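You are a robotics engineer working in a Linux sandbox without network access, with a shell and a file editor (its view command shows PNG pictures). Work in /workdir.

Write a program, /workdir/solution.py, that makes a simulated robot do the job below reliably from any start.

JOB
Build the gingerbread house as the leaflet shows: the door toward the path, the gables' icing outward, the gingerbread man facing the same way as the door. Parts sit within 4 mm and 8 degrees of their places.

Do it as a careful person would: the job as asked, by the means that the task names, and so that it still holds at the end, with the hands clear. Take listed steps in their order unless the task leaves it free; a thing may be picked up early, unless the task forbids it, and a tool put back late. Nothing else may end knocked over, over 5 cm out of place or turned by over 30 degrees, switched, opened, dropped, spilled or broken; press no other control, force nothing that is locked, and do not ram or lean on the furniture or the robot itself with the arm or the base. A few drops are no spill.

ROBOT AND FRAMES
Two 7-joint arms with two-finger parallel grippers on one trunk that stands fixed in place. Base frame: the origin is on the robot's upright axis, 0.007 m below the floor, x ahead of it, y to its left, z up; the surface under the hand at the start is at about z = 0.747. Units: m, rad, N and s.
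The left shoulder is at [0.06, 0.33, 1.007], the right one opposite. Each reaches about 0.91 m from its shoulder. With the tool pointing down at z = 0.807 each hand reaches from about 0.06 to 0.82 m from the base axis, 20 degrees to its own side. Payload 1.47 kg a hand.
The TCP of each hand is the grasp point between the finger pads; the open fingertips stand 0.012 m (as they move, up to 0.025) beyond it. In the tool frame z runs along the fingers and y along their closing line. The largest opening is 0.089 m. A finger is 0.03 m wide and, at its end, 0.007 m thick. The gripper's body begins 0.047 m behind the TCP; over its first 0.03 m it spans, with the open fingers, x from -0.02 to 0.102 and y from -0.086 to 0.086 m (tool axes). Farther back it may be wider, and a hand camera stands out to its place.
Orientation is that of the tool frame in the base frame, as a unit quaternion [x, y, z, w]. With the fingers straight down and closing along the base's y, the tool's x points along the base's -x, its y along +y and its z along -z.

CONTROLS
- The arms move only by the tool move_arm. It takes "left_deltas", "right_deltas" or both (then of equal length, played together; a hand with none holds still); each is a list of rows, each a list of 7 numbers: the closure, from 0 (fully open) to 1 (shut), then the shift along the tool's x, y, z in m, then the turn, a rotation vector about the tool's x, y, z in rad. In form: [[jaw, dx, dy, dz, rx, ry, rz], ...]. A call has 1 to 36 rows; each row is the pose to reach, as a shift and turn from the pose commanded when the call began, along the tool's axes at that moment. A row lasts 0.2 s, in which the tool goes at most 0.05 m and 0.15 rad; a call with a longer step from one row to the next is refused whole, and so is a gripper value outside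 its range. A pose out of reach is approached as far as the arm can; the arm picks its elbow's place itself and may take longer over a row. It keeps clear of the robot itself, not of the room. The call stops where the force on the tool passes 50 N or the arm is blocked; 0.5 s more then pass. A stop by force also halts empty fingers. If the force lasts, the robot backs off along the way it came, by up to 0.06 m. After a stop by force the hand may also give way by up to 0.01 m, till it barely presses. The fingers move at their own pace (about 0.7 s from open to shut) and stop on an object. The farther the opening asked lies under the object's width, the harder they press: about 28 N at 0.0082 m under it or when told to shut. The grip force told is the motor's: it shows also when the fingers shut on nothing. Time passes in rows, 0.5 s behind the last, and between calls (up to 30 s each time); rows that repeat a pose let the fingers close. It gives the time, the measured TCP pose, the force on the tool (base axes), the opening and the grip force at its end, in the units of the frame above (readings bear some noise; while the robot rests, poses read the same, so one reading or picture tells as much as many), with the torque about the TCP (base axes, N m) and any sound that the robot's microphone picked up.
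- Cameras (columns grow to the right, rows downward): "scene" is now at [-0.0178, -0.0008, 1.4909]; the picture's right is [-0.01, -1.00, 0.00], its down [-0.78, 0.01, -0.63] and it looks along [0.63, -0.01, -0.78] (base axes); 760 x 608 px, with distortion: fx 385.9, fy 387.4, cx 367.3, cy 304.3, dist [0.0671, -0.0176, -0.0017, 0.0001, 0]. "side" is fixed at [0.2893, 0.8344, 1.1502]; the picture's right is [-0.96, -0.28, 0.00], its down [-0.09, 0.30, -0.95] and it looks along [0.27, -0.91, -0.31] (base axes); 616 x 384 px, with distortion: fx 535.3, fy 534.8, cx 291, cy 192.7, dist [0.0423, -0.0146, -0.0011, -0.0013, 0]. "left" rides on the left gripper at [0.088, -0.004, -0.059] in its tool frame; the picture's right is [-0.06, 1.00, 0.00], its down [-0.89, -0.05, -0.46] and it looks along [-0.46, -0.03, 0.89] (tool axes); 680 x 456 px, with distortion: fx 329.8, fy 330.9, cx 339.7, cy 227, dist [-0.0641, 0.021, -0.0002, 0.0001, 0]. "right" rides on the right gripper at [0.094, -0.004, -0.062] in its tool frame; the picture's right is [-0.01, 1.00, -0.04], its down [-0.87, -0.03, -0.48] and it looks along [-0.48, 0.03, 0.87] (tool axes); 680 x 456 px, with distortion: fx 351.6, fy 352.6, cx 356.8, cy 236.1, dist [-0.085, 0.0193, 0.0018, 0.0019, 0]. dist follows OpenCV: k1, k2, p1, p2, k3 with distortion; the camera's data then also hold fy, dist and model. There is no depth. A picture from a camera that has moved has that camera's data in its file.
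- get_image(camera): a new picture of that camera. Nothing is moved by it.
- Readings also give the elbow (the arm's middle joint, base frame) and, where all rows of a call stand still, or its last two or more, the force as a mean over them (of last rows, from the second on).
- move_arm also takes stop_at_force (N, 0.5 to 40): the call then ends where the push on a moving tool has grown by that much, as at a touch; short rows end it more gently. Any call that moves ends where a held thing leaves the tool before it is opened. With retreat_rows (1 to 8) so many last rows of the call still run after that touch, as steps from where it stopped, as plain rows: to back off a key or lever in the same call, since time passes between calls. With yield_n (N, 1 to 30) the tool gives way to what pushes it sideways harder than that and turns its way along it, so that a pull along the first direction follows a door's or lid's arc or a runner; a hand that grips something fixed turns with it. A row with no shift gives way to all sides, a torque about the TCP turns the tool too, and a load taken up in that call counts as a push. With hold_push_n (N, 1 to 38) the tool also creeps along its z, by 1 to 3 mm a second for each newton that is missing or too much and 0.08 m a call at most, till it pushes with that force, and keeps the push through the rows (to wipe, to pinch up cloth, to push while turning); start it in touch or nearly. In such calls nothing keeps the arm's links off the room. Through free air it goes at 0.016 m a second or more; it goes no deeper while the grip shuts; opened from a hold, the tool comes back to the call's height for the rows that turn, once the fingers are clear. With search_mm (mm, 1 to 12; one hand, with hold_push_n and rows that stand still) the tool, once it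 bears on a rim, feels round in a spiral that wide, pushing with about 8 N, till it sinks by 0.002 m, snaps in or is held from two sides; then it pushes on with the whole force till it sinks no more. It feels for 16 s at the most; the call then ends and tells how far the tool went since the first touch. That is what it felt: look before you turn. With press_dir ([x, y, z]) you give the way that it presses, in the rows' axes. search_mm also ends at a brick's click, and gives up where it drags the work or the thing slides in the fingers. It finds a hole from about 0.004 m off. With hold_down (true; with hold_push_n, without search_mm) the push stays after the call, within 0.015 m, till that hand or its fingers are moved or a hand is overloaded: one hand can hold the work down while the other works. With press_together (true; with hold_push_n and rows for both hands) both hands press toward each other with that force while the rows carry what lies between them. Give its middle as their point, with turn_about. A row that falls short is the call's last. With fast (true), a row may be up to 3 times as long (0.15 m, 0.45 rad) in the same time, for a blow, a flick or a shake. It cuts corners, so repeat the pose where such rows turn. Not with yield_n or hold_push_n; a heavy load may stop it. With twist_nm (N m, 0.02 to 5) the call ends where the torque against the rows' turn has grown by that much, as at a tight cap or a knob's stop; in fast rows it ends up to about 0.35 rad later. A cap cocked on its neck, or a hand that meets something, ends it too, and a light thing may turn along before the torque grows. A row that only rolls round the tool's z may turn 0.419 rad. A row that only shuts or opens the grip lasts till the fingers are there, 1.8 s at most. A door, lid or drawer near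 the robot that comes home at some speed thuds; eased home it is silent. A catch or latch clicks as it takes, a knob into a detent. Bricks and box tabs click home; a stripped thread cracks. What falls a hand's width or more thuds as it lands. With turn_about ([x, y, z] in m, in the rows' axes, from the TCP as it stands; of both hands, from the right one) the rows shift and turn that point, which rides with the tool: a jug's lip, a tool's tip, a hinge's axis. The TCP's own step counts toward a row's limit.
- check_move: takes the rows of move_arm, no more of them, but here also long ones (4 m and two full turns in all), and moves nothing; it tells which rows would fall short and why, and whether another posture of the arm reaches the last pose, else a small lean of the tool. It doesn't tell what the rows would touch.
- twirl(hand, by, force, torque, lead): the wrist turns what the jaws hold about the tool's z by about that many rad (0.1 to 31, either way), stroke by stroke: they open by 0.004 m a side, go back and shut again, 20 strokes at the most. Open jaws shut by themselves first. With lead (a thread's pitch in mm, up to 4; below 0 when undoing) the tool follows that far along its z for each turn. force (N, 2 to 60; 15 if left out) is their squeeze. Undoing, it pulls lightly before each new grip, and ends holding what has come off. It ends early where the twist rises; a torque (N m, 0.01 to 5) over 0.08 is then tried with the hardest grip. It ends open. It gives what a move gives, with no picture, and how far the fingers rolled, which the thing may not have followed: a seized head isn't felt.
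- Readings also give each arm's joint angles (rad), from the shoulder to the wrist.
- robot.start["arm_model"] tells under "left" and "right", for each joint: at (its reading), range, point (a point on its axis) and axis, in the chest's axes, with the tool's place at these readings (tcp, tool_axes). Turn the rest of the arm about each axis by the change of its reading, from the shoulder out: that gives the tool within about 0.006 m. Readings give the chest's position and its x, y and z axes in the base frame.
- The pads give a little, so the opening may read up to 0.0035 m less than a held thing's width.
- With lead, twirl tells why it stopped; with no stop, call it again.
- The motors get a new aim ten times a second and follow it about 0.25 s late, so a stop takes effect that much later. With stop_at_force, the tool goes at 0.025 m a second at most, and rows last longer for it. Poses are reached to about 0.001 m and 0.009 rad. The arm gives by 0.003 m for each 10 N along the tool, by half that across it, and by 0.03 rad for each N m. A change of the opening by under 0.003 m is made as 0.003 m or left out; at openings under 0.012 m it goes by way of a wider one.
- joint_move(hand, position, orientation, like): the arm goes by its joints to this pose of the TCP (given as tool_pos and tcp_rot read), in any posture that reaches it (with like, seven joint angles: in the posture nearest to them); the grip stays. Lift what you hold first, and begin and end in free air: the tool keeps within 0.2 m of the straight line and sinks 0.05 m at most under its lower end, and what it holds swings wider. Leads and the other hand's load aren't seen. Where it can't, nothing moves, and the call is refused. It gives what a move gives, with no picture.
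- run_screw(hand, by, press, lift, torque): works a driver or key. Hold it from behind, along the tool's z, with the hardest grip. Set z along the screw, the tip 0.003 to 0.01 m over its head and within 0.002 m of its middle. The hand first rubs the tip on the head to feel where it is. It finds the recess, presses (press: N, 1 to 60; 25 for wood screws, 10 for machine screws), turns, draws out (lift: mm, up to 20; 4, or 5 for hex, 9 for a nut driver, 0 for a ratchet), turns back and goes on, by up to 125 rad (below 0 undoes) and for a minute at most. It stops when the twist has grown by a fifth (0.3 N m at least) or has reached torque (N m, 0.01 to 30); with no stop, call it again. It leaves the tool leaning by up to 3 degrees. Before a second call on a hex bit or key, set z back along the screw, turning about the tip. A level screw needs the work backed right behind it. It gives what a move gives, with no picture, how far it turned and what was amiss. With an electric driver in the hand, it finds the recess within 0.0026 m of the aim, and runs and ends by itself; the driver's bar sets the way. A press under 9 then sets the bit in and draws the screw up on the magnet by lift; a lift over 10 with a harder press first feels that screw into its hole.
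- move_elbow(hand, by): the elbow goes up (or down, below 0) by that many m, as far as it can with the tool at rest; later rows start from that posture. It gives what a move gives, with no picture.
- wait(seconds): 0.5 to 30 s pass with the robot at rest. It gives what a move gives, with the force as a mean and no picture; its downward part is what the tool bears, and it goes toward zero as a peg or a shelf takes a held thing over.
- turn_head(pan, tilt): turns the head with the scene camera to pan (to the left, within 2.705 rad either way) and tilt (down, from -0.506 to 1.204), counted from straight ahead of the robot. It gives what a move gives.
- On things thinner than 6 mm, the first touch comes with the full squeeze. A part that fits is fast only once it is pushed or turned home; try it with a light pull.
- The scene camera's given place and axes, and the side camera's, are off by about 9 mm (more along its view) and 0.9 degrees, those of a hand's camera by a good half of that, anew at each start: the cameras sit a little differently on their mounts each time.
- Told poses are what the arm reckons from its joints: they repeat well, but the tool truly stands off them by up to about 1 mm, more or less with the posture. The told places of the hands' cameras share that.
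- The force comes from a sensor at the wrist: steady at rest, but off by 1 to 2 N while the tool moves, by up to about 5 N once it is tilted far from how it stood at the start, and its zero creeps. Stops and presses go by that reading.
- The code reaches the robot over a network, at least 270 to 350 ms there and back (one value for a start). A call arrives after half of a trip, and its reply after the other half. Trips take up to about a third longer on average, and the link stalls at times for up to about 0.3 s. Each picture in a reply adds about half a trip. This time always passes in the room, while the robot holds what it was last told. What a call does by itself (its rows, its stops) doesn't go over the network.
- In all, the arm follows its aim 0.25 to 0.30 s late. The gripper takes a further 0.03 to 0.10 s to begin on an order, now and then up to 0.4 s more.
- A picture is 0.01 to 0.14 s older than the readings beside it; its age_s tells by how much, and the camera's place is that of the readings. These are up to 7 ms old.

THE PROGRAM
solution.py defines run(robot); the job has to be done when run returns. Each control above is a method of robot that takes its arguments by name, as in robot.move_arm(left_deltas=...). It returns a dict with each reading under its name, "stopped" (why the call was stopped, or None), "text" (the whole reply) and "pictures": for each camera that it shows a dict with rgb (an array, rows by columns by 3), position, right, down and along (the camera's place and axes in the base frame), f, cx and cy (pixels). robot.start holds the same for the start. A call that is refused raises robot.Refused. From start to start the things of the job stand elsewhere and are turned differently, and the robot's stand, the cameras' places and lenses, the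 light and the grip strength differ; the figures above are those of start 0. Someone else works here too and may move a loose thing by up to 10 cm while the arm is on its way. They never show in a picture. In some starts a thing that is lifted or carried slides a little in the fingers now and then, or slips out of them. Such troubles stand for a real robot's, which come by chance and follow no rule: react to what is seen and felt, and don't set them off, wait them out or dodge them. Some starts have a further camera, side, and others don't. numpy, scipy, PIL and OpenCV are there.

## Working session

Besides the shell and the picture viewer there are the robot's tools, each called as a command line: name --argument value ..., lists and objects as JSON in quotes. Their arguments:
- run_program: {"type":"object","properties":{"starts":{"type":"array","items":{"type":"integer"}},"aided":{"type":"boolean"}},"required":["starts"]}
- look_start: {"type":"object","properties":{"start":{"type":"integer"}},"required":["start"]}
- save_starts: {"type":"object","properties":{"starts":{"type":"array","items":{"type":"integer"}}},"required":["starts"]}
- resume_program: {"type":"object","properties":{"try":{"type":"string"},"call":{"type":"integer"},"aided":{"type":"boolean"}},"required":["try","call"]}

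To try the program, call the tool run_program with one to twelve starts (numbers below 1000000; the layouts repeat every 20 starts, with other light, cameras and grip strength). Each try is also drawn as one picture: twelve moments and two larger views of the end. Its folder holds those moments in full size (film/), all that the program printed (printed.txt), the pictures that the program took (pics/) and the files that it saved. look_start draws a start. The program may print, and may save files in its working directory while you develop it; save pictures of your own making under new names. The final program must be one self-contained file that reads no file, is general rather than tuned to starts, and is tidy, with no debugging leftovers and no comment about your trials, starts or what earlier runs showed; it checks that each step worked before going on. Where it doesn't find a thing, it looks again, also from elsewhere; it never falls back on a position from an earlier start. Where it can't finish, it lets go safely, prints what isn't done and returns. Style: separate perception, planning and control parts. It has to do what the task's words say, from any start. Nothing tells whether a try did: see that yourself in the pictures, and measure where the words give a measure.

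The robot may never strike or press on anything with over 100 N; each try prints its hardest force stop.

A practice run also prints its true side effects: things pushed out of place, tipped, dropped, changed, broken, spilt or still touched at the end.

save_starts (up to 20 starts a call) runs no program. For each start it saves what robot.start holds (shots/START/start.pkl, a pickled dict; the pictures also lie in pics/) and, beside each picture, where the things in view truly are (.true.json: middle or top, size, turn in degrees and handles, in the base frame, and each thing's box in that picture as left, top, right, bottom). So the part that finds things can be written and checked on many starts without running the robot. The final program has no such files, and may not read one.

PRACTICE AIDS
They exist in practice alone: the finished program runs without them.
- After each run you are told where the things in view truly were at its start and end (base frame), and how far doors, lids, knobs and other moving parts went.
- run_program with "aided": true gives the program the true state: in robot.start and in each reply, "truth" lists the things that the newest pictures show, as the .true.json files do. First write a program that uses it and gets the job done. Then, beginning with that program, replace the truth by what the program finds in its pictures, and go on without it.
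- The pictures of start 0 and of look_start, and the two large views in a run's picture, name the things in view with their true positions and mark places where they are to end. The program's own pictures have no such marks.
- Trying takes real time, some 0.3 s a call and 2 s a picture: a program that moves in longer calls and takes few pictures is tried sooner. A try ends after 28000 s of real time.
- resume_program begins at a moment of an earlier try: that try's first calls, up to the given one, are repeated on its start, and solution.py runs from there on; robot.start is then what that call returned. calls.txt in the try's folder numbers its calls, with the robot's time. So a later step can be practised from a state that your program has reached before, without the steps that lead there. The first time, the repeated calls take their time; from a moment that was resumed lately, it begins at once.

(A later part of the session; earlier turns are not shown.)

```bash
cd /workdir && cat src/40_control.py src/50_survey.py
```

```text
# ======================================================================================
# Control
# ======================================================================================

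SQUEEZE = 0.0055  # an opening so far under a part's width holds it without breaking it
MOST_ROWS = 36
PARKED_JOINTS = (-0.6, -0.5, 0.0, 2.2, 0.0, 1.4, -1.8)


class Trouble(Exception):
    """A step did not go as planned."""


class Arm:
    """One arm. Rows count from the commanded pose, which is tracked as aim; pose is the measured one."""

    def __init__(self, robot, side):
        self.robot, self.side = robot, side
        self.read(robot.start)
        self.aim = self.pose
        self.opening = FULL_OPENING
        self.holding = False

    def read(self, reply):
        rotation = Rotation.from_quat(reply[f"{self.side}_tcp_rot"]).as_matrix()
        self.pose = pose(rotation, reply[f"{self.side}_tool_pos"])
        self.width = reply[f"{self.side}_width"]
        self.squeeze = reply[f"{self.side}_gripper_force"]
        self.twist = abs(reply[f"{self.side}_joint angles"][2])

    def deltas(self, poses):
        jaw = np.clip(1 - self.opening / FULL_OPENING, 0, 1)
        steps = inverse(self.aim) @ np.array(poses)
        turns = Rotation.from_matrix(steps[:, :3, :3]).as_rotvec()
        for before, this in zip(turns, turns[1:]):  # count on past half a turn
            this[:] = min(this, this - 2 * np.pi * unit(this), key=lambda option: length(option - before))
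        return {f"{self.side}_deltas": np.c_[np.full(len(steps), jaw), steps[:, :3, 3], turns].tolist()}

    def can_follow(self, poses):
        rows = in_steps([self.aim, *poses], 0.05)
        rows = [rows[k] for k in np.unique(np.linspace(0, len(rows) - 1, MOST_ROWS).round().astype(int))]
        try:
            return "fall short" not in self.robot.check_move(**self.deltas(rows))["text"]
        except self.robot.Refused:
            return False

    def follow(self, poses, step=0.04, touch=None):
        """Moves through the poses and settles. With touch (N) it stops at such a push, and tells whether it did."""
        rows = in_steps([self.aim, *poses], step)
        rows += rows[-1:] * 2
        while rows:
            call = list(itertools.takewhile(lambda row: angle_between(row, self.aim) < 170, rows[:MOST_ROWS]))
            if self.send(call, stop_at_force=touch) if touch else self.send(call):
                return True
            rows = rows[len(call):]
        return False

    def stroke(self, way):
        """Moves slowly by the way while the fingertips bear down lightly."""
        count = int(np.ceil(length(way) / 0.028))
        for _ in range(count):
            rows = [self.aim] * 6 + in_steps([self.aim, pose(position=way / count) @ self.aim], 0.001)
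            self.send(rows, hold_push_n=4, press_dir=(-self.aim[2, :3]).tolist())
            self.aim = self.pose

    def send(self, rows, **options):
        try:
            reply = self.robot.move_arm(**self.deltas(rows), **options)
        except self.robot.Refused as refusal:
            raise Trouble(f"a move was refused: {refusal}") from None
        self.read(reply)
        stopped, travel = reply["stopped"] or "", (rows[-1] - self.aim)[:3, 3]
        touched, error = "as much as was asked" in stopped, difference(self.pose, rows[-1], rows[-1][:3, 3])
        arrived = not stopped and "out of reach" not in reply["text"] and length(error[:3]) < 0.008
        if arrived:  # the joints stick a little, so one reading moves the aim only part of the way
            gains = np.repeat([min(0.3 + 5 * length(travel), 0.8), 0.2], 3)
            self.aim = about(rows[-1][:3, 3], screw(gains * error)) @ rows[-1]
        elif touched and angle_between(self.aim, rows[-1]) < 2:
            self.aim = pose(position=unit(travel) * dot((self.pose - self.aim)[:3, 3], unit(travel))) @ self.aim
        else:
            self.aim = self.pose
        if self.holding and ("left the tool" in stopped or self.squeeze < 2.5):
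            self.holding = False
            raise Trouble("the part slipped out of the fingers")
        if not (arrived or touched):
            raise Trouble(f"the {self.side} arm was held up")
        return touched

    def work_upward(self, height):
        """Rises bit by bit, as far as joints at their ends allow each time."""
        for _ in range(20):
            if self.aim[2, 3] < height - 0.02:
                with suppress(Trouble):
                    self.follow([shift(z=0.04) @ self.aim])

    def untwist(self):
        """Goes to its parking place by the joints, which undoes the twist that the upper arm gathers over time."""
        target = parking(self.side)
        try:
            self.read(self.robot.joint_move(hand=self.side, position=target[:3, 3].tolist(), like=list(PARKED_JOINTS),
                                            orientation=Rotation.from_matrix(target[:3, :3]).as_quat().tolist()))
        except self.robot.Refused as refusal:
            raise Trouble(f"a move was refused: {refusal}") from None
        self.aim = self.pose
        if not self.parked:
            raise Trouble(f"the {self.side} arm was held up")

    @property
    def parked(self):
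        return length((self.pose - parking(self.side))[:3, 3]) < 0.02

    def unwind(self):
        """Turns the wrist away from the end of its range."""
        model = self.robot.start["arm_model"][self.side]
        wound = model["at"][6] * np.sign(np.dot(model["axis"][6], model["tool_axes"][2]))
        self.follow([self.aim @ turn("z", np.degrees(np.clip(wound, -1.8, 1.8) - wound))])

    def open(self, opening):
        self.holding = False
        if abs(opening - self.opening) > 0.001:
            self.opening = opening
            self.send([self.aim] * 2)

    def close_on(self, width):
        """Grips, and tells whether something of that width is between the pads."""
        self.open(width - SQUEEZE)
        self.holding = self.squeeze > 4 and abs(self.width - width) < 0.004
        return self.holding


class Arms:
    """Both arms: one works while the other is parked."""

    def __init__(self, robot, scene):
        self.scene = scene
        self.both = {side: Arm(robot, side) for side in SHOULDERS}

    def take_turn(self, side):
        arm = self.both[side]
        self.park(self.other(side))
        if arm.twist > 1.2 and not arm.holding:
            self.park(arm)
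        return arm

    def other(self, side):
        return next(arm for arm in self.both.values() if arm.side != side)

    def park(self, arm):
        try:
            if not arm.parked:
                arm.follow(self.path(arm, parking(arm.side)))
        except Trouble:
            arm.work_upward(parking(arm.side)[2, 3])
        if arm.twist > 0.35 or not arm.parked:
            arm.untwist()

    def can_make(self, move):
        """Whether the arm can make the move from where it is, or else from its parking place, where it then goes."""
        arm = self.take_turn(move.side)
        while not arm.can_follow(trial_path(arm.side, arm.aim, move.tools)):
            if arm.parked:
                return False
            self.park(arm)
        return True

    def path(self, arm, target, load=None):
        for path in itertools.islice(routes(arm.side, self.scene, arm.aim, target, arm.opening, load), 4):
            if arm.can_follow(path[1:]):
                return path[1:]
        raise Trouble(f"the {arm.side} arm found no way")

    def go(self, arm, target):
        """Takes an empty hand to the target, if need be by way of its parking place."""
        try:
            arm.follow(self.path(arm, target))
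        except Trouble:
            self.park(arm)
            arm.follow(self.path(arm, target))

    def carry(self, arm, target, load):
        """Travels gently with a load (points in the tool frame), and tells whether that touched something."""
        return arm.follow(self.path(self.take_turn(arm.side), target, load), 0.012, touch=3.5)


# ======================================================================================
# The job
# ======================================================================================

WORK_AREA = rectangle(0.5, 0.7, 0.65)
# Viewpoints round the base, as the wrist's roll, the slant, the side and the distance.
CALIBRATION_VIEWS = ((2.2, 35, -20, 0.30), (1.1, 12, -90, 0.26), (0, 12, 180, 0.32), (0, 35, 0, 0.30),
                     (-1.1, 38, 70, 0.27), (-2.2, 8, 0, 0.30))
# Viewpoints over a stretch of table, as the place along it, the slant and the side.
SCAN_VIEWS = ((-0.09, 30, -90), (-0.06, 10, 0), (-0.09, 35, 70), (0, 28, 180), (0.08, 35, -90), (0.06, 5, 0),
              (0.08, 35, 90), (0, 30, 0))
ROUND_VIEWS = ((0, 52, 0), (0, 12, 45), (0, 52, 90), (0, 30, 135), (0, 52, 180), (0, 12, 225), (0, 52, 270),
               (0, 30, 315))


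class Surveyor:
    """Takes pictures and keeps the scene up to date."""

    def __init__(self, robot, scene, arms):
        self.robot, self.scene, self.arms = robot, scene, arms
        self.cameras = {name: Camera() for name in ("scene", *SHOULDERS)}
        self.mounts = {side: inverse(arm.pose) @ camera_pose(robot.start["pictures"][side])
                       for side, arm in arms.both.items()}

    def picture(self, arm):
        picture = self.robot.get_image(camera=arm.side)["pictures"][arm.side]
        arm.pose = camera_pose(picture) @ inverse(self.mounts[arm.side])
        return View(picture, self.cameras[arm.side], Thing(gripper(round(arm.width, 3), False), arm.pose))

    def head_picture(self, pan, tilt):
        self.robot.turn_head(pan=pan, tilt=tilt)
        return View(self.robot.get_image(camera="scene")["pictures"]["scene"], self.cameras["scene"])

    def face(self, arm, target, slant, azimuth, distance, roll=None):
        """Points a hand's camera at the target from about that side, and tells whether it could."""
        options = viewpoints(arm.side, self.scene, arm.aim, self.mounts[arm.side], arm.opening, target, slant,
                             azimuth, distance, roll)
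        for tool in itertools.islice(options, 6):
            with suppress(Trouble):
                self.arms.go(arm, tool)
                return True
        return False

    def look(self, arm, *viewpoint):
        """A list with the view from there, or an empty one."""
        return [self.picture(arm)] if self.face(arm, *viewpoint) else []

    def find_fixtures(self):
        """Finds the base, the boards and the leaflet, and corrects the hands' cameras on the base."""
        scene = self.scene
        for pan, tilt in ((0, 0.9), (0.35, 0.8), (-0.35, 0.8), (0, 1.1), (0, 0.65)):
            view, scene.fixtures = self.head_picture(pan, tilt), []
            for shape in (BASE, RACK_BOARD, ROOF_BOARD, LEAFLET):
                scene.fixtures += filter(None, [find_fixture(shape, [view], WORK_AREA, scene.table, scene.fixtures)])
            if scene.fixture(BASE) and self.calibrate():
                return
        raise Trouble("the house base was not found")

    def calibrate(self):
        base, views = self.scene.fixture(BASE), []
        for side, outward in (("right", -1), ("left", 1)):
            arm, home = self.arms.take_turn(side), bearing(SHOULDERS[side] - base.middle)
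            for roll, slant, azimuth, distance in CALIBRATION_VIEWS:
                views += self.look(arm, base.middle, slant, home + outward * azimuth, distance, -outward * roll)
        found = calibrated(base, views)
        if found:
            offset, self.scene.table = (found.middle - base.middle)[:2], found.pose[2, 3] - SLAB
            for thing in self.scene.fixtures:
                thing.pose = shift(*offset, self.scene.table - thing.points[:, 2].min()) @ thing.pose
            base.pose = found.pose
        return bool(found)

    def scan(self, frame, tour):
        """Views of a stretch of table along the frame's y, and its corners. Parts that are gone are struck off."""
        scene, centre = self.scene, frame[:3, 3]
        arm = self.arms.take_turn(min(SHOULDERS, key=lambda side: length(SHOULDERS[side] - centre)))
        views = [view for place, slant, azimuth in tour for view in self.look(
            arm, carried(frame, (0, place, 0.03)), slant, bearing(frame[:3, 0]) + azimuth, 0.27)]
        for fixture in scene.fixtures:
            if fixture.shape is not LEAFLET and length(fixture.middle - centre) < 0.2:
                self.relocate(fixture, views)
        for part in [part for part in scene.parts if length(part.middle - centre) < 0.2]:
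            if self.confirm(part, views) is False:
                scene.parts.remove(part)
                scene.lost.append(part)
        corners = rectangle(0.18, 0.23 if tour is SCAN_VIEWS else 0.18)
        return views, corners @ frame[:2, :2].T + centre[:2]

    def search(self, near=None):
        """Finds the missing parts: first near the given point, then on the boards, then all over the table."""
        def around(point):
            height = scene.table + 0.6 * max(0, point[2] - scene.table - 0.03)
            return [(pose(scene.fixture(BASE).pose[:3, :3], (*point[:2], height)), ROUND_VIEWS)]

        scene = self.scene
        rounds = [[(board.pose, SCAN_VIEWS) for board in map(scene.fixture, (ROOF_BOARD, RACK_BOARD)) if board]]
        rounds += [[(shift(x, y, scene.table), SCAN_VIEWS)] for y in (0, 0.33, -0.33) for x in (0.62, 0.35)]
        if near is not None:
            rounds.sort(key=lambda frames: min((length((frame[:3, 3] - near)[:2]) for frame, _ in frames), default=0))
            rounds.insert(0, around(near))
        rounds += [[(frame @ turn("z", 25), tour) for frame, tour in frames] for frames in rounds[:3]]
        scene.unseen = 0.11
        while rounds and len(scene.lost) < 2 * len(STEPS):
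            count = len(scene.lost)
            find_parts(scene, [self.scan(*frame) for frame in rounds.pop(0)])
            if not scene.missing():
                scene.lost, scene.unseen = [], 0.0
                return
            rounds[:0] = [around(part.middle) for part in scene.lost[count:] if part.shape in scene.missing()][:1]
        raise Trouble("not found: " + ", ".join(shape.name for shape in scene.missing()))

    def find_afresh(self, shape):
        """Forgets the loose parts of that shape and searches for them."""
        house = self.scene.house()
        for part in [part for part in self.scene.parts if part.shape is shape and part not in house]:
            self.scene.parts = [other for other in self.scene.parts if other is not part]
            self.search(part.middle)

    def call_witness(self, arm, part):
        """Brings the other hand to where it sees a held part's side."""
        other = self.arms.other(arm.side)
        home, normal = bearing(SHOULDERS[other.side] - part.middle), bearing(arm.pose[:3, 1])
        off = (home - normal + 90) % 180 - 90
        self.scene.visitors = [Thing(gripper(round(arm.width, 3), True), arm.pose), part]
        self.face(other, part.middle, 58, home - off + np.clip(off, -45, 45), 0.3)
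        self.scene.visitors = []

    def confirm(self, part, views):
        """Whether the part is about where it was thought to be, which corrects that; None if too little shows."""
        others = self.scene.things(without=[part])
        share = visible_share(part, views, others)
        if share < HIDDEN:
            return None
        found = refitted(part, views, others)
        rigour = min(1, share / GLIMPSED) if len(views) > 1 else 1 / (1 + part.false_alarms)
        confirmed = bool(found.score > rigour * DOUBTFUL)
        if confirmed:
            part.pose = found.pose
        return confirmed

    def seems_moved(self, part, views):
        before = copy(part)
        moved = self.confirm(part, views) is False or apart(part, before) > 0.0025
        part.pose = before.pose
        return moved

    def confirm_base(self, views, others=()):
        """Whether the base is about where it was thought to be, which corrects that."""
        scene = self.scene
        base = scene.fixture(BASE)
        found = fitted(base, views, [*scene.things(without=[base]), *others], STANDING, (8, 5, 3, 2))
        if found.score > DOUBTFUL:
            scene.move(base, found.pose)
        return found.score > DOUBTFUL

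    def relocate(self, fixture, views):
        found = refitted_fixture(fixture, views, self.scene.things(without=[fixture]), self.scene.table)
        if found.score > DOUBTFUL:
            self.scene.move(fixture, found.pose)
```

```bash
cd /workdir && cat src/60_job.py
```

```text
# Shifts (along and across the part) to try, in turn, when it lands on a rim.
FEELING = ((0, 0), (0, 1), (0, -1), (1, 0), (-1, 0), (1, 1), (-1, -1), (1, -1), (-1, 1), (0, 2), (0, -2), (2, 0),
           (-2, 0))


class Builder:
    """Fills the places in the leaflet's order, one checked move at a time."""

    def __init__(self, robot):
        self.scene = Scene(table=0.745, unseen=0.17)
        self.arms = Arms(robot, self.scene)
        self.surveyor = Surveyor(robot, self.scene, self.arms)
        self.held = None  # the part in the fingers, with its pose in the tool frame
        self.attempts = [[] for _ in STEPS]  # the moves made for each step; None where there was none to make

    def build(self):
        for arm in self.arms.both.values():
            arm.unwind()
            self.arms.park(arm)
        self.surveyor.find_fixtures()
        self.surveyor.search()
        while None in self.scene.house() or not self.inspect():
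            step = self.scene.house().index(None)
            if len(self.attempts[step]) >= 16:
                raise Trouble(f"the {STEPS[step][0].name} would not go in its place")
            self.advance(step)

    def advance(self, step):
        """Moves a part into the step's place, or to where it can be gripped better, or out of the way."""
        move = self.choose(step, list(filter(None, self.attempts[step]))) or self.choose(step, [])
        self.attempts[step].append(move)
        if move is None:
            print(f"{STEPS[step][0].name}: it cannot be gripped where it seems to be")
            return self.surveyor.find_afresh(STEPS[step][0])
        arm = self.arms.both[move.side]
        try:
            if not move.grip.width:
                return self.drag(arm, move)
            self.take(arm, move)
            self.put(arm, move)
        except Trouble as trouble:
            print(f"{move.part.shape.name}: {trouble}")
            self.recover(arm, move)
        else:
            self.check(arm, move.part)

    def choose(self, step, earlier):
        """The best move that its arm can make and that does not repeat earlier ones, or None."""
        refused = []
        for move in next_moves(self.scene, step):
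            if len(refused) < 25 and not move.repeats(earlier) and not any(map(move.resembles, refused)):
                if self.arms.can_make(move):
                    return move
                refused.append(move)
        return None

    def drag(self, arm, move):
        start, end = move.tools
        arm.open(move.grip.opening)
        self.arms.go(arm, start @ shift(z=-HOVER))
        if not arm.follow([start, shift(z=-0.012) @ start], 0.003, touch=2.5):
            raise Trouble("the fingers missed it")
        arm.stroke((end - start)[:3, 3])
        self.release(arm, move.grip)
        self.surveyor.search(carried(move.entry[-1], move.part.shape.middle))

    def take(self, arm, move):
        part, grip = move.part, move.grip
        tool = inverse(part.pose) @ move.origin @ grip.tool
        arm.open(grip.opening)
        self.arms.go(arm, part.pose @ tool @ shift(z=-HOVER))
        for back in (0.038, 0.0):
            if self.surveyor.confirm(part, [self.surveyor.picture(arm)]) is False:
                part.false_alarms += 1
                raise Trouble("it is not where it was")
            ahead = part.pose @ tool @ shift(z=(inverse(part.pose @ tool) @ arm.aim)[2, 3])
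            if arm.follow([ahead, part.pose @ tool @ shift(z=-back)], 0.008, touch=4):
                if length((arm.aim - part.pose @ tool)[:3, 3]) > 0.003:
                    raise Trouble("the fingers met something")
                arm.follow([shift(z=0.001) @ arm.aim])
        if not arm.close_on(grip.width):
            raise Trouble("the fingers missed it")
        x, _, z = (inverse(arm.pose) @ part.pose @ tool)[:3, 3]
        self.scene.parts.remove(part)
        self.held = Thing(squeezed(part.shape, grip), shift(x, 0, z) @ inverse(grip.tool))
        arm.follow([shift(z=LIFT) @ arm.aim], 0.005)

    def tool_for(self, place):
        return place @ inverse(self.held.pose)

    def load(self, arm):
        return Thing(self.held.shape, arm.pose @ self.held.pose)

    def sight(self, arm, at_base):
        """Measures the held part, and the base with it. The other hand looks too, unless it is parked."""
        scene, surveyor, base = self.scene, self.surveyor, self.scene.fixture(BASE)
        own, *views = [surveyor.picture(hand) for hand in (arm, self.arms.other(arm.side)) if not hand.parked]
        part = self.load(arm)
        for view in views:
            view.visitor = Thing(gripper(round(arm.width, 3), True), arm.pose)
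        others = [*scene.things(without=[base]), part]
        with_base = [view for view in (own, *views) if at_base and visible_share(base, [view], others) > HIDDEN / 2]
        if with_base and not surveyor.confirm_base(with_base[:1], [part]):
            surveyor.relocate(base, with_base)
            raise Trouble("the base is not where it was")
        for view in with_base[1:]:
            anchor(view, base, others)
        found = fitted_in_hand(part, arm.pose, [own, *views], scene.things())
        if views and found.score < 0.7 * DOUBTFUL:
            raise Trouble("it does not show as it was gripped")
        self.held.pose = inverse(arm.pose) @ found.pose

    def carry(self, arm, place):
        """Brings the held part to the place; if it touches something on the way, it has slid down."""
        for _ in range(4):
            if not self.arms.carry(arm, self.tool_for(place), self.held.points):
                return
            arm.follow([shift(z=0.012) @ arm.aim], 0.005)
            self.surveyor.call_witness(arm, self.load(arm))
            self.sight(arm, False)
        raise Trouble("it keeps meeting something on its way")

    def put(self, arm, move):
        base, shape = self.scene.fixture(BASE), move.part.shape
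        *way, seat = [inverse(base.pose) @ place for place in move.entry]
        self.carry(arm, shift(z=0.02) @ move.entry[0])
        self.surveyor.call_witness(arm, self.load(arm))
        self.sight(arm, move.final)
        tools = [self.tool_for(place) for place in move.entry]
        slid = apart(self.held, Thing(shape, inverse(move.grip.tool))) > 0.005
        if move.final and slid and crowding_along(tools, move.grip, self.scene.points(), self.scene.table) >= IMPOSSIBLE:
            raise Trouble("it has slid too far in the fingers")
        if not arm.can_follow(tools):
            self.arms.take_turn(arm.side)
        for place in way:
            if arm.follow([self.tool_for(base.pose @ place)], 0.006, touch=4):
                raise Trouble("it met something on its way in")
            self.sight(arm, move.final)
        along, across = {STICK: (0.0006, 0.0006), SIDE_WALL: (0.0004, 0.001)}.get(shape, (0.0015, 0.001))
        for x, y in FEELING:
            aside = pose(position=(base.pose @ seat)[:3, :3] @ (x * along, y * across, 0) * (1, 1, 0))
            height = self.lower(arm, aside @ base.pose @ seat)
            if height < 0.0045 or not move.final:
                break
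            arm.follow([shift(z=max(0.003, LIFT - height)) @ arm.aim], 0.004)
            self.sight(arm, True)
        else:
            raise Trouble("it does not go in")
        move.part.pose = base.pose @ seat
        self.scene.parts.append(move.part)
        self.release(arm, move.grip)

    def lower(self, arm, place):
        """Lowers the held part until it touches, and tells how high over the place it stays."""
        tool = self.tool_for(place)
        arm.follow([shift(z=max(0.0, (arm.aim - tool)[2, 3])) @ tool], 0.004)
        if not arm.follow([shift(z=-0.007) @ tool], 0.0012, touch=4):
            raise Trouble("nothing bears it")
        return (arm.pose - tool)[2, 3]

    def release(self, arm, grip):
        self.held = None
        arm.open(grip.opening)
        arm.follow([arm.aim @ shift(z=-HOVER)], 0.012)

    def recover(self, arm, move):
        """Ends with free fingers and with all parts found."""
        if arm.holding:
            with suppress(Trouble):
                self.set_aside(arm, move)
        near = move.part.middle if self.held is None else self.load(arm).middle
        with suppress(Trouble):
            if arm.holding:
                arm.follow([shift(z=-0.2) @ arm.aim], 0.002, touch=3)
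        with suppress(Trouble):
            self.release(arm, move.grip)
        self.surveyor.search(near * (1, 1, 0))

    def set_aside(self, arm, move):
        """Backs out of the entry, and sets the held part down on a free place."""
        self.arms.take_turn(arm.side)
        distances = [apart(self.load(arm), Thing(move.part.shape, place)) for place in move.entry[:-1]]
        if min(distances) < 0.035:
            arm.follow([self.tool_for(place) for place in move.entry[np.argmin(distances)::-1]], 0.006, touch=8)
        move.part.pose = self.load(arm).pose
        for entry in ways_to_set_down(self.scene, move.part, arm.side, move.grip)[:4]:
            if arm.can_follow(trial_path(arm.side, arm.aim, [self.tool_for(entry[-1])])):
                return self.put(arm, replace(move, entry=entry, final=False))

    def check(self, arm, part):
        """Looks at a part that was just let go, and at its neighbours."""
        scene, surveyor = self.scene, self.surveyor
        outward = part.middle - carried(scene.fixture(BASE).pose, (0, RIDGE_Y - 0.005, 0))
        views = [surveyor.picture(arm)]
        views += surveyor.look(self.arms.take_turn(arm.side), part.middle, 40, bearing(outward), 0.23)
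        surveyor.confirm_base(views)
        doubted = surveyor.confirm(part, views) is False
        if not doubted and mistaken(part, views, scene.things(without=[part])):
            scene.parts = [other for other in scene.parts
                           if other is not part and {other.shape, part.shape} != set(GABLES)]
        neighbours = [other for other in scene.parts if 0 < length(other.middle - part.middle) < 0.12]
        if doubted or scene.missing() or any(surveyor.seems_moved(other, views) for other in neighbours):
            surveyor.search(part.middle)

    def inspect(self):
        """Looks at the house from all sides, and tells whether all parts are in their places."""
        self.surveyor.search(carried(self.scene.fixture(BASE).pose, (0, RIDGE_Y / 2, RIDGE_Z / 2)))
        return None not in self.scene.house()

    def finish(self):
        for arm in self.arms.both.values():
            with suppress(Trouble):
                self.arms.park(arm)
        undone = [shape.name for (shape, _), part in zip(STEPS, self.scene.house()) if part is None]
        print("Not in place: " + ", ".join(undone) if undone else "The gingerbread house is built.")


def run(robot):
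    builder = Builder(robot)
    try:
        builder.build()
    except Trouble as trouble:
        print(f"Stopped: {trouble}.")
    builder.finish()
```

```bash
cd /workdir && sed -n 295,375p src/20_perception.py; cat dev/trace.py dev/fault.py dev/snap.py dev/ed.py dev/brief.sh dev/lg.sh; ls; ls runs 2>/dev/null | tail -20
```

```text
        icing = thing.shape.icing
        icing = icing[facing_points(thing, view, others, icing[:, 0], icing[:, 2], 0.22)]
        points = carried(thing.pose, icing[:, 0])
        steps = np.arange(-5, 6) * 0.0007 * view.lens[0, 0] / length(points - view.pose[:3, 3])[:, None]
        pixels, _ = view.across(points, icing[:, 1] @ thing.pose[:3, :3].T, steps)
        pale = np.log(sample(view.rgb, pixels)[..., 1:].mean(-1) + 8)
        ridge = (pale[:, 3:-3] - np.maximum(pale[:, :-6], pale[:, 6:])).max(1)
        squareness = dot(icing[:, 2] @ thing.pose[:3, :3].T, unit(view.pose[:3, 3] - points))
        evidence += ((2 * ramp(ridge, 0.05, 0.25) - 0.8) * squareness).sum()
    return evidence


class Volume:
    """What the views say of each cell in a box: edges, by their direction, and colours."""
    PAIRS = np.triu_indices(3)

    def __init__(self, views, low, high, cell, known=()):
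        self.views, self.low, self.cell = views, np.asarray(low), cell
        self.size = np.ceil((high - self.low) / cell).astype(int) + 1
        x, y = np.indices(self.size[:2]) * cell + self.low[:2, None, None]
        self.places = np.c_[x.ravel(), y.ravel()]
        totals = np.zeros((self.size[2], *self.size[:2], 7 + len(COLOURS)), np.float32)
        for view in views:
            spread = cell * view.lens[0, 0] / length(view.pose[:3, 3] - (high + self.low) / 2)
            layers = self.layers(view, spread, known)
            for k, total in enumerate(totals):
                plane = np.array([[0, cell, low[0]], [cell, 0, low[1]], [0, 0, low[2] + k * cell], [0, 0, 1]])
                mapping = view.lens @ inverse(view.pose)[:3] @ plane
                ahead = mapping[2, 0] * np.arange(self.size[1]) + mapping[2, 1] * np.arange(self.size[0])[:, None]
                total += cv2.warpPerspective(layers, mapping, total.shape[1::-1], flags=cv2.WARP_INVERSE_MAP) \
                    * (ahead + mapping[2, 2] > 0.03)[..., None]
        means = totals[..., :-1] / (totals[..., -1:] + 0.5)
        self.values = np.ascontiguousarray(means.reshape(len(means), len(self.places), -1).transpose(0, 2, 1))

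    def layers(self, view, spread, known):
        """For each pixel: a quadratic form that is large for directions along its edge, the colours, and 1."""
        xx, xy, yy, brightness = np.moveaxis(view.slopes, -1, 0)
        energy = np.hypot(xx - yy, 2 * xy) + 1e-6
        cosine, sine = (yy - xx) / energy, -2 * xy / energy
        rows, columns = np.indices(energy.shape, np.float32)
        angle = np.arctan2(-sine, -cosine) / 2
        crest = np.all([energy >= cv2.remap(energy, columns + s * np.cos(angle), rows + s * np.sin(angle),
                                            cv2.INTER_LINEAR) for s in (-1, 1)], 0)
        explained = np.zeros(energy.shape, np.uint8)
        for thing in known:
            edges = thing.shape.edges[shown_edges(thing, view, [other for other in known if other is not thing])[0]]
            ends = carried(thing.pose, edges[:, :1] + edges[:, 1:2] * np.array([[-0.5], [0.5]]) * SPACING)
            cv2.polylines(explained, np.rint(view.project(ends)).astype(np.int32), False, 1, 2)
        strength = crest * np.float32((1, 0.2))[explained] * energy / (energy + (1.5 * FAINT * brightness) ** 2)
        spread = max(0.75 * spread, 1.2)
        cosine, sine = (cv2.GaussianBlur(strength * part, (0, 0), spread) * 2.5 * spread for part in (cosine, sine))
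        excess = np.maximum(np.hypot(cosine, sine), 1)
        right, down, along = view.pose[:3, :3].T.astype(np.float32)
        u = right - along * ((columns - view.lens[0, 2]) / view.lens[0, 0]).astype(np.float32)[..., None]
        v = down - along * ((rows - view.lens[1, 2]) / view.lens[1, 1]).astype(np.float32)[..., None]
        form = [(cosine * (u[..., i] * u[..., j] - v[..., i] * v[..., j])
                 + sine * (u[..., i] * v[..., j] + v[..., i] * u[..., j])) * (1 + (i != j)) / excess
                / (dot(u, u) + dot(v, v)) * 2 for i, j in zip(*self.PAIRS)]
        shares = colour_shares(cv2.blur(view.rgb, (3, 3)).astype(np.float32), view.camera.white)
        layers = np.dstack([*form, shares, np.ones_like(energy)]).astype(np.float32)
        if view.hand:
            for side in (-1, 1):
                finger = view.hand.points[side * view.hand.shape.skin[:, 1] > 0]
                outline = cv2.convexHull(np.clip(view.project(finger), -5000, 5000).astype(np.int32))
                layers[cv2.fillConvexPoly(np.zeros(energy.shape, np.uint8), outline, 1) > 0] = 0
        return layers

    def terms(self, shape, attitude):
        """The cells that the shape would mark in the attitude, each with the layers that tell and their factors."""
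        centre = self.low + self.cell * self.size * (0.5, 0.5, 0)
        rays = unit(np.array([view.pose[:3, 3] for view in self.views]) - centre) @ attitude[:3, :3]
        edges = shape.edges[drawn(edge_weights(shape, rays[:, None]).sum(0), 90)]
        directions = edges[:, 1] @ attitude[:3, :3].T
        groups = [(edges[:, 0], slice(0, 6), directions[:, self.PAIRS[0]] * directions[:, self.PAIRS[1]] / len(edges))]
        for colour, patch in shape.paint.items():
            points = patch[drawn(np.maximum(patch[:, 1] @ rays.T, 0).sum(1) + 1e-6, 16), 0]
            layer = 6 + COLOURS.index(colour)
            groups.append((points, slice(layer, layer + 1), np.full((16, 1), 0.25 / 16 / len(shape.paint))))
        for points, layers, factors in groups:
            for cell, factor in zip((carried(attitude, points) / self.cell).tolist(), factors.astype(np.float32)):
                yield cell, layers, factor
import pickle as _pk, time as _time, traceback as _tb
np.set_printoptions(precision=1,suppress=True,linewidth=200)
_LOG=[];_S=dict(t=0,n=0,truth=None,q={},b=None,wait=0);_PICS={};_SNAP=[]
def log(*a): _LOG.append('%d %.0f '%(_S['n'],_S['t'])+' '.join(' '.join(map(str,a)).split()))
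def _q(side): return 'q%s'%np.array(_S['q'].get(side,[]))
class Recorder:
    def __init__(s,robot): s.r=robot;s.start=robot.start;s.Refused=robot.Refused;s.rec=[]
    def __getattr__(s,name):
        def f(**kw):
            _S['n']+=1;t=_time.time()
            try: rep=getattr(s.r,name)(**kw)
            except s.Refused as e: log('REFUSED',e);raise
            _S['wait']+=_time.time()-t
            s.rec.append((_S['n'],name,kw,{k:v for k,v in rep.items() if k not in('pictures',)}));_S['t']=rep.get('time',_S['t'])
            if name=='joint_move': log('untwist',kw['hand'],_q(kw['hand']),'>',np.array(rep[kw['hand']+'_joint angles']))
            for side in SHOULDERS:
                if side+'_joint angles' in rep: _S['q'][side]=rep[side+'_joint angles']
            if name=='get_image':
                _S['truth']=rep.get('truth');p=rep['pictures'][kw['camera']]
                _PICS[_S['n']]=dict(p,cam=kw['camera'],rgb=cv2.imencode('.webp',p['rgb'],[cv2.IMWRITE_WEBP_QUALITY,101])[1] if 0 else cv2.imencode('.png',p['rgb'],[cv2.IMWRITE_PNG_COMPRESSION,1])[1])
            if name=='check_move' and 'fall short' in rep['text']:
                x=rep['text'];log('veto',x[:5],x[x.find('(')+1:].split(';')[0].replace('(1 is at the shoulder)',''),_q(x.split()[0]))
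            if name!='check_move':
                snd=[l for l in rep['text'].split('\n') if 'sound' in l.lower() or 'heard' in l.lower()]
                if snd or (rep.get('stopped') and 'as much as' not in rep['stopped']) or 'out of reach' in rep['text']: log('!!',rep.get('stopped'),snd,'OOR' if 'out of reach' in rep['text'] else '')
            return rep
        return f
def _snap(kind,views=(),**extra):
    sc=_S['b'].scene
    _SNAP.append(dict(kind=kind,n=_S['n'],table=sc.table,unseen=sc.unseen,fixtures=[(t.shape.name,t.pose) for t in sc.fixtures],parts=[(t.shape.name,t.pose) for t in sc.parts],
        views=[(v.n,v.told,v.visitor.pose if v.visitor else None) for v in views],truth=_S['truth'],**extra))
def _vs(thing):
    c=[t for t in _S['truth'] or [] if t['name'].split()[-1]==thing.shape.name.split()[-1]]
    if not c: return 'tilt %.1f'%np.degrees(np.arccos(min(1,thing.pose[2,2])))
    t=min(c,key=lambda t:length(t['centre']-thing.middle))
    return 'T-me %s tilt %d/%.1f'%(((t['centre']-thing.middle)@thing.pose[:3,:3]*1e3),t.get('tilt',0),np.degrees(np.arccos(min(1,thing.pose[2,2]))))
def _d(a,b,c,R):
    d=difference(a,b,c);return '%s%s'%(d[:3]@R*1e3,np.degrees(d[3:]@R))
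def _wrap(cls,name):
    def deco(g):
        f=getattr(cls,name) if cls else globals()[name]
        def h(*a,**k): return g(f,*a,**k)
        setattr(cls,name,h) if cls else globals().__setitem__(name,h)
    return deco
@_wrap(Builder,'build')
def _(f,s): _S['b']=s;return f(s)
@_wrap(View,'__init__')
def _(f,s,p,c,hand=None):
    f(s,p,c,hand);s.n=_S['n']
    if hand: _PICS[s.n].update(tool=hand.pose,width=_S['b'].arms.both[_PICS[s.n]['cam']].width)
@_wrap(Builder,'choose')
def _(f,s,step,*a):
    log('=====',step,STEPS[step][0].name);_snap('plan',step=step);t=_time.time();m=f(s,step,*a)
    if m is None: log('NO MOVE');return m
    T=m.origin@m.grip.tool;U=m.entry[-1]@m.grip.tool
    log('plan',m.side,m.part.shape.name,'w%.0f pen%.1f cost %.1f tilt %.0f>%.0f'%(m.grip.width*1e3,m.grip.penalty,m.cost,np.degrees(np.arccos(-T[2,2].clip(-1,1))),np.degrees(np.arccos(-U[2,2].clip(-1,1)))),'from',m.part.middle*1e3,'' if m.final else 'REGRIP %s'%(m.entry[-1][:3,3]*1e3),'%.0fs'%(_time.time()-t),_q(m.side));return m
@_wrap(None,'refitted')
def _(f,th,views,others):
    _snap('refit',views,name=th.shape.name,pose=th.pose);r=f(th,views,others);log('refit',th.shape.name,len(views),'%.2f'%r.score,_d(r.pose,th.pose,th.middle,th.pose[:3,:3]),_vs(r));return r
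@_wrap(None,'refitted_fixture')
def _(f,th,views,*a):
    r=f(th,views,*a);log('fixture',th.shape.name,len(views),'%.2f'%r.score,_d(r.pose,th.pose,th.middle,th.pose[:3,:3]));return r
@_wrap(None,'fitted_in_hand')
def _(f,th,tool,views,others):
    _snap('hand',views,name=th.shape.name,pose=th.pose,tool=tool,edges=th.shape.edges);r=f(th,tool,views,others);log('hand',len(views),'%.2f'%r.score,_d(r.pose,th.pose,th.middle,th.pose[:3,:3]),_vs(r));return r
@_wrap(None,'mistaken')
def _(f,th,views,others):
    r=f(th,views,others)
    if len(th.shape.icing): log('icing',r,'%.1f'%icing_evidence(th,views,others),[round(float(w.score),1) for s in (GABLES if th.shape in GABLES else [th.shape]) for w in decorations(th,s,views,others)])
    return r
@_wrap(Surveyor,'confirm_base')
def _(f,s,views,o=()):
    b=s.scene.fixture(BASE);P=b.pose;_snap('base',views);r=f(s,views,o);log('base',r,'sh %.2f'%visible_share(b,views,[*s.scene.things(without=[b]),*o]),'%.2f'%support(b,views,[*s.scene.things(without=[b]),*o]),_d(b.pose,P,b.middle,P[:3,:3]));return r
@_wrap(Builder,'lower')
def _(f,s,arm,place):
    r=f(s,arm,place);log('lower %.1f'%(r*1e3),'err',_d(arm.pose@s.held.pose,place,place[:3,3],place[:3,:3]),_q(arm.side));return r
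@_wrap(Arm,'close_on')
def _(f,s,w):
    r=f(s,w);log('close',r,s.width,s.squeeze);return r
@_wrap(Arms,'carry')
def _(f,s,arm,target,load):
    r=f(s,arm,target,load);log('carry','TOUCHED' if r else 'ok',arm.pose[:3,3]*1e3);return r
@_wrap(Surveyor,'scan')
def _(f,s,frame,*a):
    old=list(s.scene.parts);r=f(s,frame,*a);_snap('scan',r[0],corners=r[1])
    log('scan',frame[:3,3]*1e3,len(r[0]),'lost',[p.shape.name for p in old if p not in s.scene.parts]);return r
@_wrap(None,'adopt')
def _(f,scene,guesses,views,least):
    old=list(scene.parts);f(scene,guesses,views,least)
    if scene.missing() or len(old)<11: log('stage',len(guesses),least)
    for p in scene.parts:
        if p not in old: log('found',p.shape.name,p.middle*1e3,'up',p.pose[2,:3].round(2).tolist(),'%.2f %.2f %.2f'%(support(p,views,scene.things(without=[p])),credibility(p,views,scene.things(without=[p])),p.score))
@_wrap(None,'anchor')
def _(f,view,base,others):
    P=view.told;f(view,base,others);log('anchor',_d(view.told,P,base.middle,base.pose[:3,:3]),'slant %.0f'%np.degrees(np.arccos(-view.pose[2,2])))
@_wrap(Trouble,'__init__')
def _(f,s,*a): log('TROUBLE',*a);return f(s,*a)
@_wrap(Builder,'finish')
def _(f,s):
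    b=s.scene.fixture(BASE)
    log('final',[(sh.name[:4],((p.middle-carried(b.pose@pl,sh.middle))@b.pose[:3,:3]*1e3).round(1).tolist()) for (sh,pl),p in zip(STEPS,s.scene.house()) if p])
    return f(s)
_run=run
def run(robot):
    r=Recorder(robot);t=_time.time()
    try: _run(r)
    except Exception: _LOG.append(_tb.format_exc());print(_tb.format_exc()[-600:])
    finally:
        log('END real %.0f waiting %.0f pics %d'%(_time.time()-t,_S['wait'],len(_PICS)));open('log.txt','w').write('\n'.join(_LOG)+'\n');sv=_S['b'].surveyor
        _pk.dump(dict(rec=r.rec,snaps=_SNAP,cams={k:(c.correction,c.white) for k,c in sv.cameras.items()},mounts=sv.mounts),open('rec.pkl','wb'))
        ks=list(_PICS)
        for i in range(0,len(ks),50): _pk.dump({k:_PICS[k] for k in ks[i:i+50]},open('pics%d.pkl'%(i//50),'wb'))
_F=dict(rng=None,armed=False,done=set())
@_wrap(Builder,'advance')
def _(f,s,step):
    if _F['rng'] is None: _F['rng']=np.random.default_rng(int(s.scene.table*1e7))
    _F['armed']=step not in _F['done'] and _F['rng'].random()<0.55;_F['done'].add(step);return f(s,step)
@_wrap(Arms,'carry')
def _(f,s,arm,target,load=None):
    if load is None or not _F['armed']: return f(s,arm,target,load)
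    _F['armed']=False;path=next(routes(arm.side,s.scene,arm.aim,target,arm.opening,load));rows=in_steps(path,.012)
    k=_F['rng'].integers(1,len(rows)+1);log('!! INJECT %d/%d'%(k,len(rows)));arm.follow(rows[:k],.012,touch=3.5)
    o=arm.opening;arm.open(min(o+.012,.089));raise Trouble('injected drop')
from data import *
NAMED={s.name:s for s in SH.values()}
class Run:
    def __init__(s,name):
        s.dir=glob.glob(f'/workdir/runs/{name}')[0];s.__dict__.update(pickle.load(open(s.dir+'/rec.pkl','rb')));s.pics={}
        for f in glob.glob(s.dir+'/pics*.pkl'): s.pics.update(pickle.load(open(f,'rb')))
        s.cameras={k:Camera(*v) for k,v in s.cams.items()}
    def rgb(s,n): return cv2.imdecode(s.pics[n]['rgb'],1)
    def view(s,n,told=None,visitor=None):
        p=s.pics[n];v=View(dict(p,rgb=s.rgb(n)),s.cameras[p['cam']],Thing(gripper(round(p['width'],3),False),p['tool']) if 'tool' in p else None);v.n=n
        if told is not None: v.told=told
        if visitor is not None: v.visitor=Thing(gripper(.008,True),visitor)
        return v
    def find(s,kind,n,name=None): return next(x for x in s.snaps if x['kind']==kind and x['n']==n and name in(None,x.get('name')))
    def get(s,kind,n=None,name=None):
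        x=kind if isinstance(kind,dict) else s.find(kind,n,name)
        sc=Scene(x['table'],[Thing(NAMED[k],P) for k,P in x['fixtures']],[Thing(NAMED[k],P) for k,P in x['parts']],unseen=x['unseen'])
        return sc,[s.view(*v) for v in x['views']],x
    def sheet(s,ns,out='/tmp/a.png',cols=2):
        save(out,[s.rgb(n) for n in ns],cols)
def sub(f,*pairs):
    f='/workdir/'+f;s=open(f).read()
    for a,b in zip(pairs[::2],pairs[1::2]):
        assert s.count(a)==1,(f,s.count(a),a[:70])
        s=s.replace(a,b)
    open(f,'w').write(s)
def between(f,start,end,new):
    f='/workdir/'+f;s=open(f).read();assert s.count(start)==1,(s.count(start),start)
    i=s.index(start);j=s.index(end,i+1) if end else len(s)
    open(f,'w').write(s[:i]+new+s[j:])
#!/bin/bash
# brief.sh RUNPREFIX : unusual events only
for d in /workdir/runs/$1*; do echo "== $(basename $d) $(grep -c ' lower ' $d/log.txt) lowers, $(grep -c ' plan ' $d/log.txt) plans, $(grep -c ' scan ' $d/log.txt) scans"; grep -E "REGRIP|TROUBLE|!!|NO MOVE|TOUCHED|lost \['|Error|icing True" $d/log.txt | grep -v -E "injected|INJECT|left the tool" | sed 's/ q\[.*//; s/from \[[^]]*\]//; s/REGRIP.*/REGRIP/' | cut -c1-130 | awk '{k=$0; sub(/^[0-9]+ [0-9]+ /,"",k); if(k==p){n++}else{if(n)print "   x"n+1; n=0; print}; p=k} END{if(n)print "   x"n+1}'; done
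#!/bin/bash
awk -v a=$2 -v b=$3 '$1>=a && $1<=b' /workdir/runs/$1/log.txt | grep -v -E " stage | untwist | veto |=====|${4:-zzzz}" | sed 's/ q\[.*//' | cut -c1-160
build.py
dev
pics
runs
shots
solution.py
src
start0
tab.py
031_start1
031_start18
031_start22
031_start24
032_start20
032_start23
032_start26
032_start29
032_start38
032_start45
032_start48
032_start50
033_start60
033_start61
033_start62
033_start63
033_start64
033_start65
033_start66
033_start67
```

```bash
cd /workdir && dev/lg.sh 033_start63 560 660; cat dev/data.py
```

```text
561 1204 close True 0.0264 13.9
564 1218 carry ok [624.6 29.3 833.9]
568 1223 hand 2 0.86 [-0.5 0. -4.9][0. 0.9 0.1] tilt 0.7
572 1228 hand 2 1.02 [-0. 0. -0.][ 0. 0. -0.] tilt 0.2
574 1236 lower 0.6 err [0.7 0.2 0.6][ 0.3 -0.3 -0.2]
582 1248 base True sh 0.24 0.87 [ 0.1 1.4 -0.1][-0. 0. -0.1]
582 1248 refit chimney 2 1.18 [ 0.6 -0. -0.2][ 0.1 0.2 -0. ] tilt 0.2
582 1248 refit window gable 2 1.18 [0.1 1. 0.1][ 0.1 -0.1 -0.2] tilt 0.5
583 1248 plan left chimney w26 pen0.0 cost 0.0 tilt 0>0 from [625.6 30. 766.1] 3s
586 1253 refit chimney 1 1.10 [ 0. -0.1 0. ][ 0. 0.2 -0. ] tilt 0.4
588 1256 refit chimney 1 1.12 [-0.1 0.2 0. ][ 0. 0.2 -0. ] tilt 0.5
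590 1261 close True 0.0264 14.0
593 1275 carry ok [510.4 -0.1 948.9]
597 1280 base True sh 0.19 1.18 [ 0.2 -1.1 -0. ][0. 0. 0.]
597 1280 anchor [-1.1 0.6 0.6][0. 0. 0.2] slant 60
597 1280 hand 2 0.99 [0.2 0. 0.4][ 0. 0.1 -0. ] tilt 0.1
601 1284 base True sh 0.15 1.25 [ 0. -0.3 -0. ][ 0. 0. -0.]
601 1284 anchor [-1. 0.5 0.5][0. 0. 0.2] slant 60
601 1284 hand 2 1.06 [0. 0. 0.][ 0. 0. -0.] tilt 0.1
603 1292 lower 0.4 err [ 0.3 -0.6 0.4][ 0.1 -0.1 -0.2]
611 1304 base True sh 0.41 1.20 [-0. 0.1 -0. ][-0. -0. -0.1]
611 1304 refit chimney 2 1.11 [-0.3 -0.5 0.3][ 0. 0. -0.] tilt 0.0
611 1304 refit window gable 2 0.90 [0.4 0.1 0.1][-0.1 0. -0.3] tilt 0.3
611 1304 refit roof panel 2 0.93 [-0.5 1.2 0.1][ 0.3 -0.3 0.2] tilt 35.4
611 1304 refit roof panel 2 1.09 [-0.5 0.1 -0. ][-0.1 -0. 0.2] tilt 35.3
612 1304 plan left tree w40 pen1.5 cost 5.7 tilt 30>60 from [423.9 70.9 772.3] 5s
616 1317 refit tree 1 1.32 [ 0.1 -0. -0.5][ 0.1 -0.2 0. ] tilt 89.8
618 1320 refit tree 1 1.18 [0.1 0. 0.2][ 0.1 -0.1 0. ] tilt 89.8
620 1325 close True 0.0413 16.7
624 1338 carry ok [386.6 84. 836. ]
628 1343 base True sh 0.22 1.03 [-0. -0. 0.1][-0. 0. 0.4]
628 1343 anchor [-0.7 0.4 0.3][-0. 0. 0.2] slant 46
628 1343 hand 2 1.24 [-0.1 0.1 -0.1][-0. 0.1 0.1] tilt 0.2
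632 1347 base True sh 0.20 1.09 [-0.3 0.1 0.1][-0. 0. -0.]
632 1347 anchor [-1.1 0.3 0.4][-0. 0. 0.2] slant 46
632 1347 hand 2 1.27 [-0.1 0. -0. ][-0. 0. 0.1] tilt 0.2
635 1352 base True sh 0.14 1.18 [ 0.1 -0.1 0. ][-0. -0. -0.1]
635 1352 anchor [-0.8 0.5 0.2][-0. -0. 0.1] slant 46
635 1352 hand 2 1.16 [-0.1 -0. -0. ][-0. -0. 0.] tilt 0.2
637 1359 lower -0.2 err [-0.3 -0.1 -0.4][0.3 0. 0. ]
645 1373 base True sh 0.58 1.16 [-0.1 -0. 0.1][-0. -0. -0.1]
645 1373 refit tree 2 1.13 [ 0.1 0.1 -0. ][0. 0.1 0.5] tilt 0.1
645 1373 refit door gable 2 1.12 [0.2 0.1 0.4][-0.5 -0.1 0.3] tilt 0.5
645 1373 refit side wall 2 0.95 [-0.1 0.2 0.1][-0. -0. -0.1] tilt 0.3
645 1373 refit roof panel 2 0.95 [-0. 6.6 -0.1][-0.6 0.1 -0.1] tilt 35.0
import pickle,glob,sys,json
sys.path.insert(0,'/workdir/dev')
import numpy as np,cv2
RUN={n:(f'016_start{n}' if n in(2,4,7) else f'017_start{n}' if n<12 else f'018_start{n}') for n in range(20)}
def load(n):
    d=pickle.load(open(f'/workdir/runs/{RUN[n]}/shots.pkl','rb'))
    for s in d['shots']: s['pic']['rgb']=cv2.imdecode(s['pic']['rgb'],1)
    d['start']=pickle.load(open(f'/workdir/shots/{n}/start.pkl','rb'))
    return d
from lib import *
SH={'house base':BASE,'gingerbread board':RACK_BOARD,'roof board':ROOF_BOARD,'gingerbread leaflet':LEAFLET,'door gable':DOOR_GABLE,'window gable':WINDOW_GABLE,'side wall':SIDE_WALL,'roof panel':ROOF_PANEL,'gingerbread chimney':CHIMNEY,'gingerbread tree':TREE,'gingerbread man':MAN,'peppermint stick':STICK}
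def thing_of(t):
    sh=SH[t['name']];z=t['foot_top_z'][0]+{BASE:SLAB,RACK_BOARD:BOARD,ROOF_BOARD:BOARD}.get(sh,0)
    th=Thing(sh,shift(*t['centre'][:2],z)@turn('z',t['yaw']));th.t=t
    return th
def truths(lists):
    out={}
    for l in lists:
        for t in l or []:
            if t['name'] in SH: out[(t['name'],round(t['centre'][0],2),round(t['centre'][1],2))]=t
    return [thing_of(t) for t in out.values()]
def get(n):
    d=load(n);cams={k:Camera() for k in('left','right','scene')};V={}
    for s in d['shots']:
        hand=Thing(gripper(round(s["width"],3),False),s['tool']) if s['tool'] is not None else None
        v=View(s['pic'],cams[s['cam']],hand);v.cam=s['cam'];V.setdefault(s['tag'],[]).append(v)
    T=truths([s['truth'] for s in d['shots']]+[json.load(open(f))['things'] for f in glob.glob(f'/workdir/shots/{n}/pics/*.true.json')])
    return V,cams,T
def draw(view,things,others=(),k=2,col=(0,255,0),im=None):
    if im is None: im=cv2.resize(view.rgb,None,fx=k,fy=k,interpolation=cv2.INTER_CUBIC)
    for th in things:
        idx,w=shown_edges(th,view,[o for o in list(things)+list(others) if o is not th])
        for u in view.project(carried(th.pose,th.shape.edges[idx,0])):
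            cv2.circle(im,tuple(np.round(((u+.5)*k-.5)*16).astype(int)),12,col,-1,cv2.LINE_AA,4)
    return im
def save(name,ims,cols=3):
    h=max(i.shape[0] for i in ims);w=max(i.shape[1] for i in ims)
    ims=[np.pad(i,((0,h-i.shape[0]),(0,w-i.shape[1]),(0,0))) for i in ims]
    while len(ims)%cols: ims.append(ims[0]*0)
    cv2.imwrite(name,np.vstack([np.hstack(ims[i:i+cols]) for i in range(0,len(ims),cols)])[...,::-1])
def crop(im,view,p,k,hw,hh):
    u=(view.project(p)*k).astype(int);P=np.pad(im,((2000,2000),(2000,2000),(0,0)))
    u=np.clip(u,-500,3000)
    return P[2000+u[1]-hh:2000+u[1]+hh,2000+u[0]-hw:2000+u[0]+hw].copy()
np.set_printoptions(precision=2,suppress=True,linewidth=200)
def getc(n):
    V,cams,T=get(n);B,c=pickle.load(open('/workdir/dev/cal.pkl','rb'))[n]
    for k in c: cams[k].correction=c[k]
    for t in T:
        if t.shape is BASE: t.pose=B
    return V,cams,T
def one(T,sh): return next((t for t in T if t.shape is sh),None)
```

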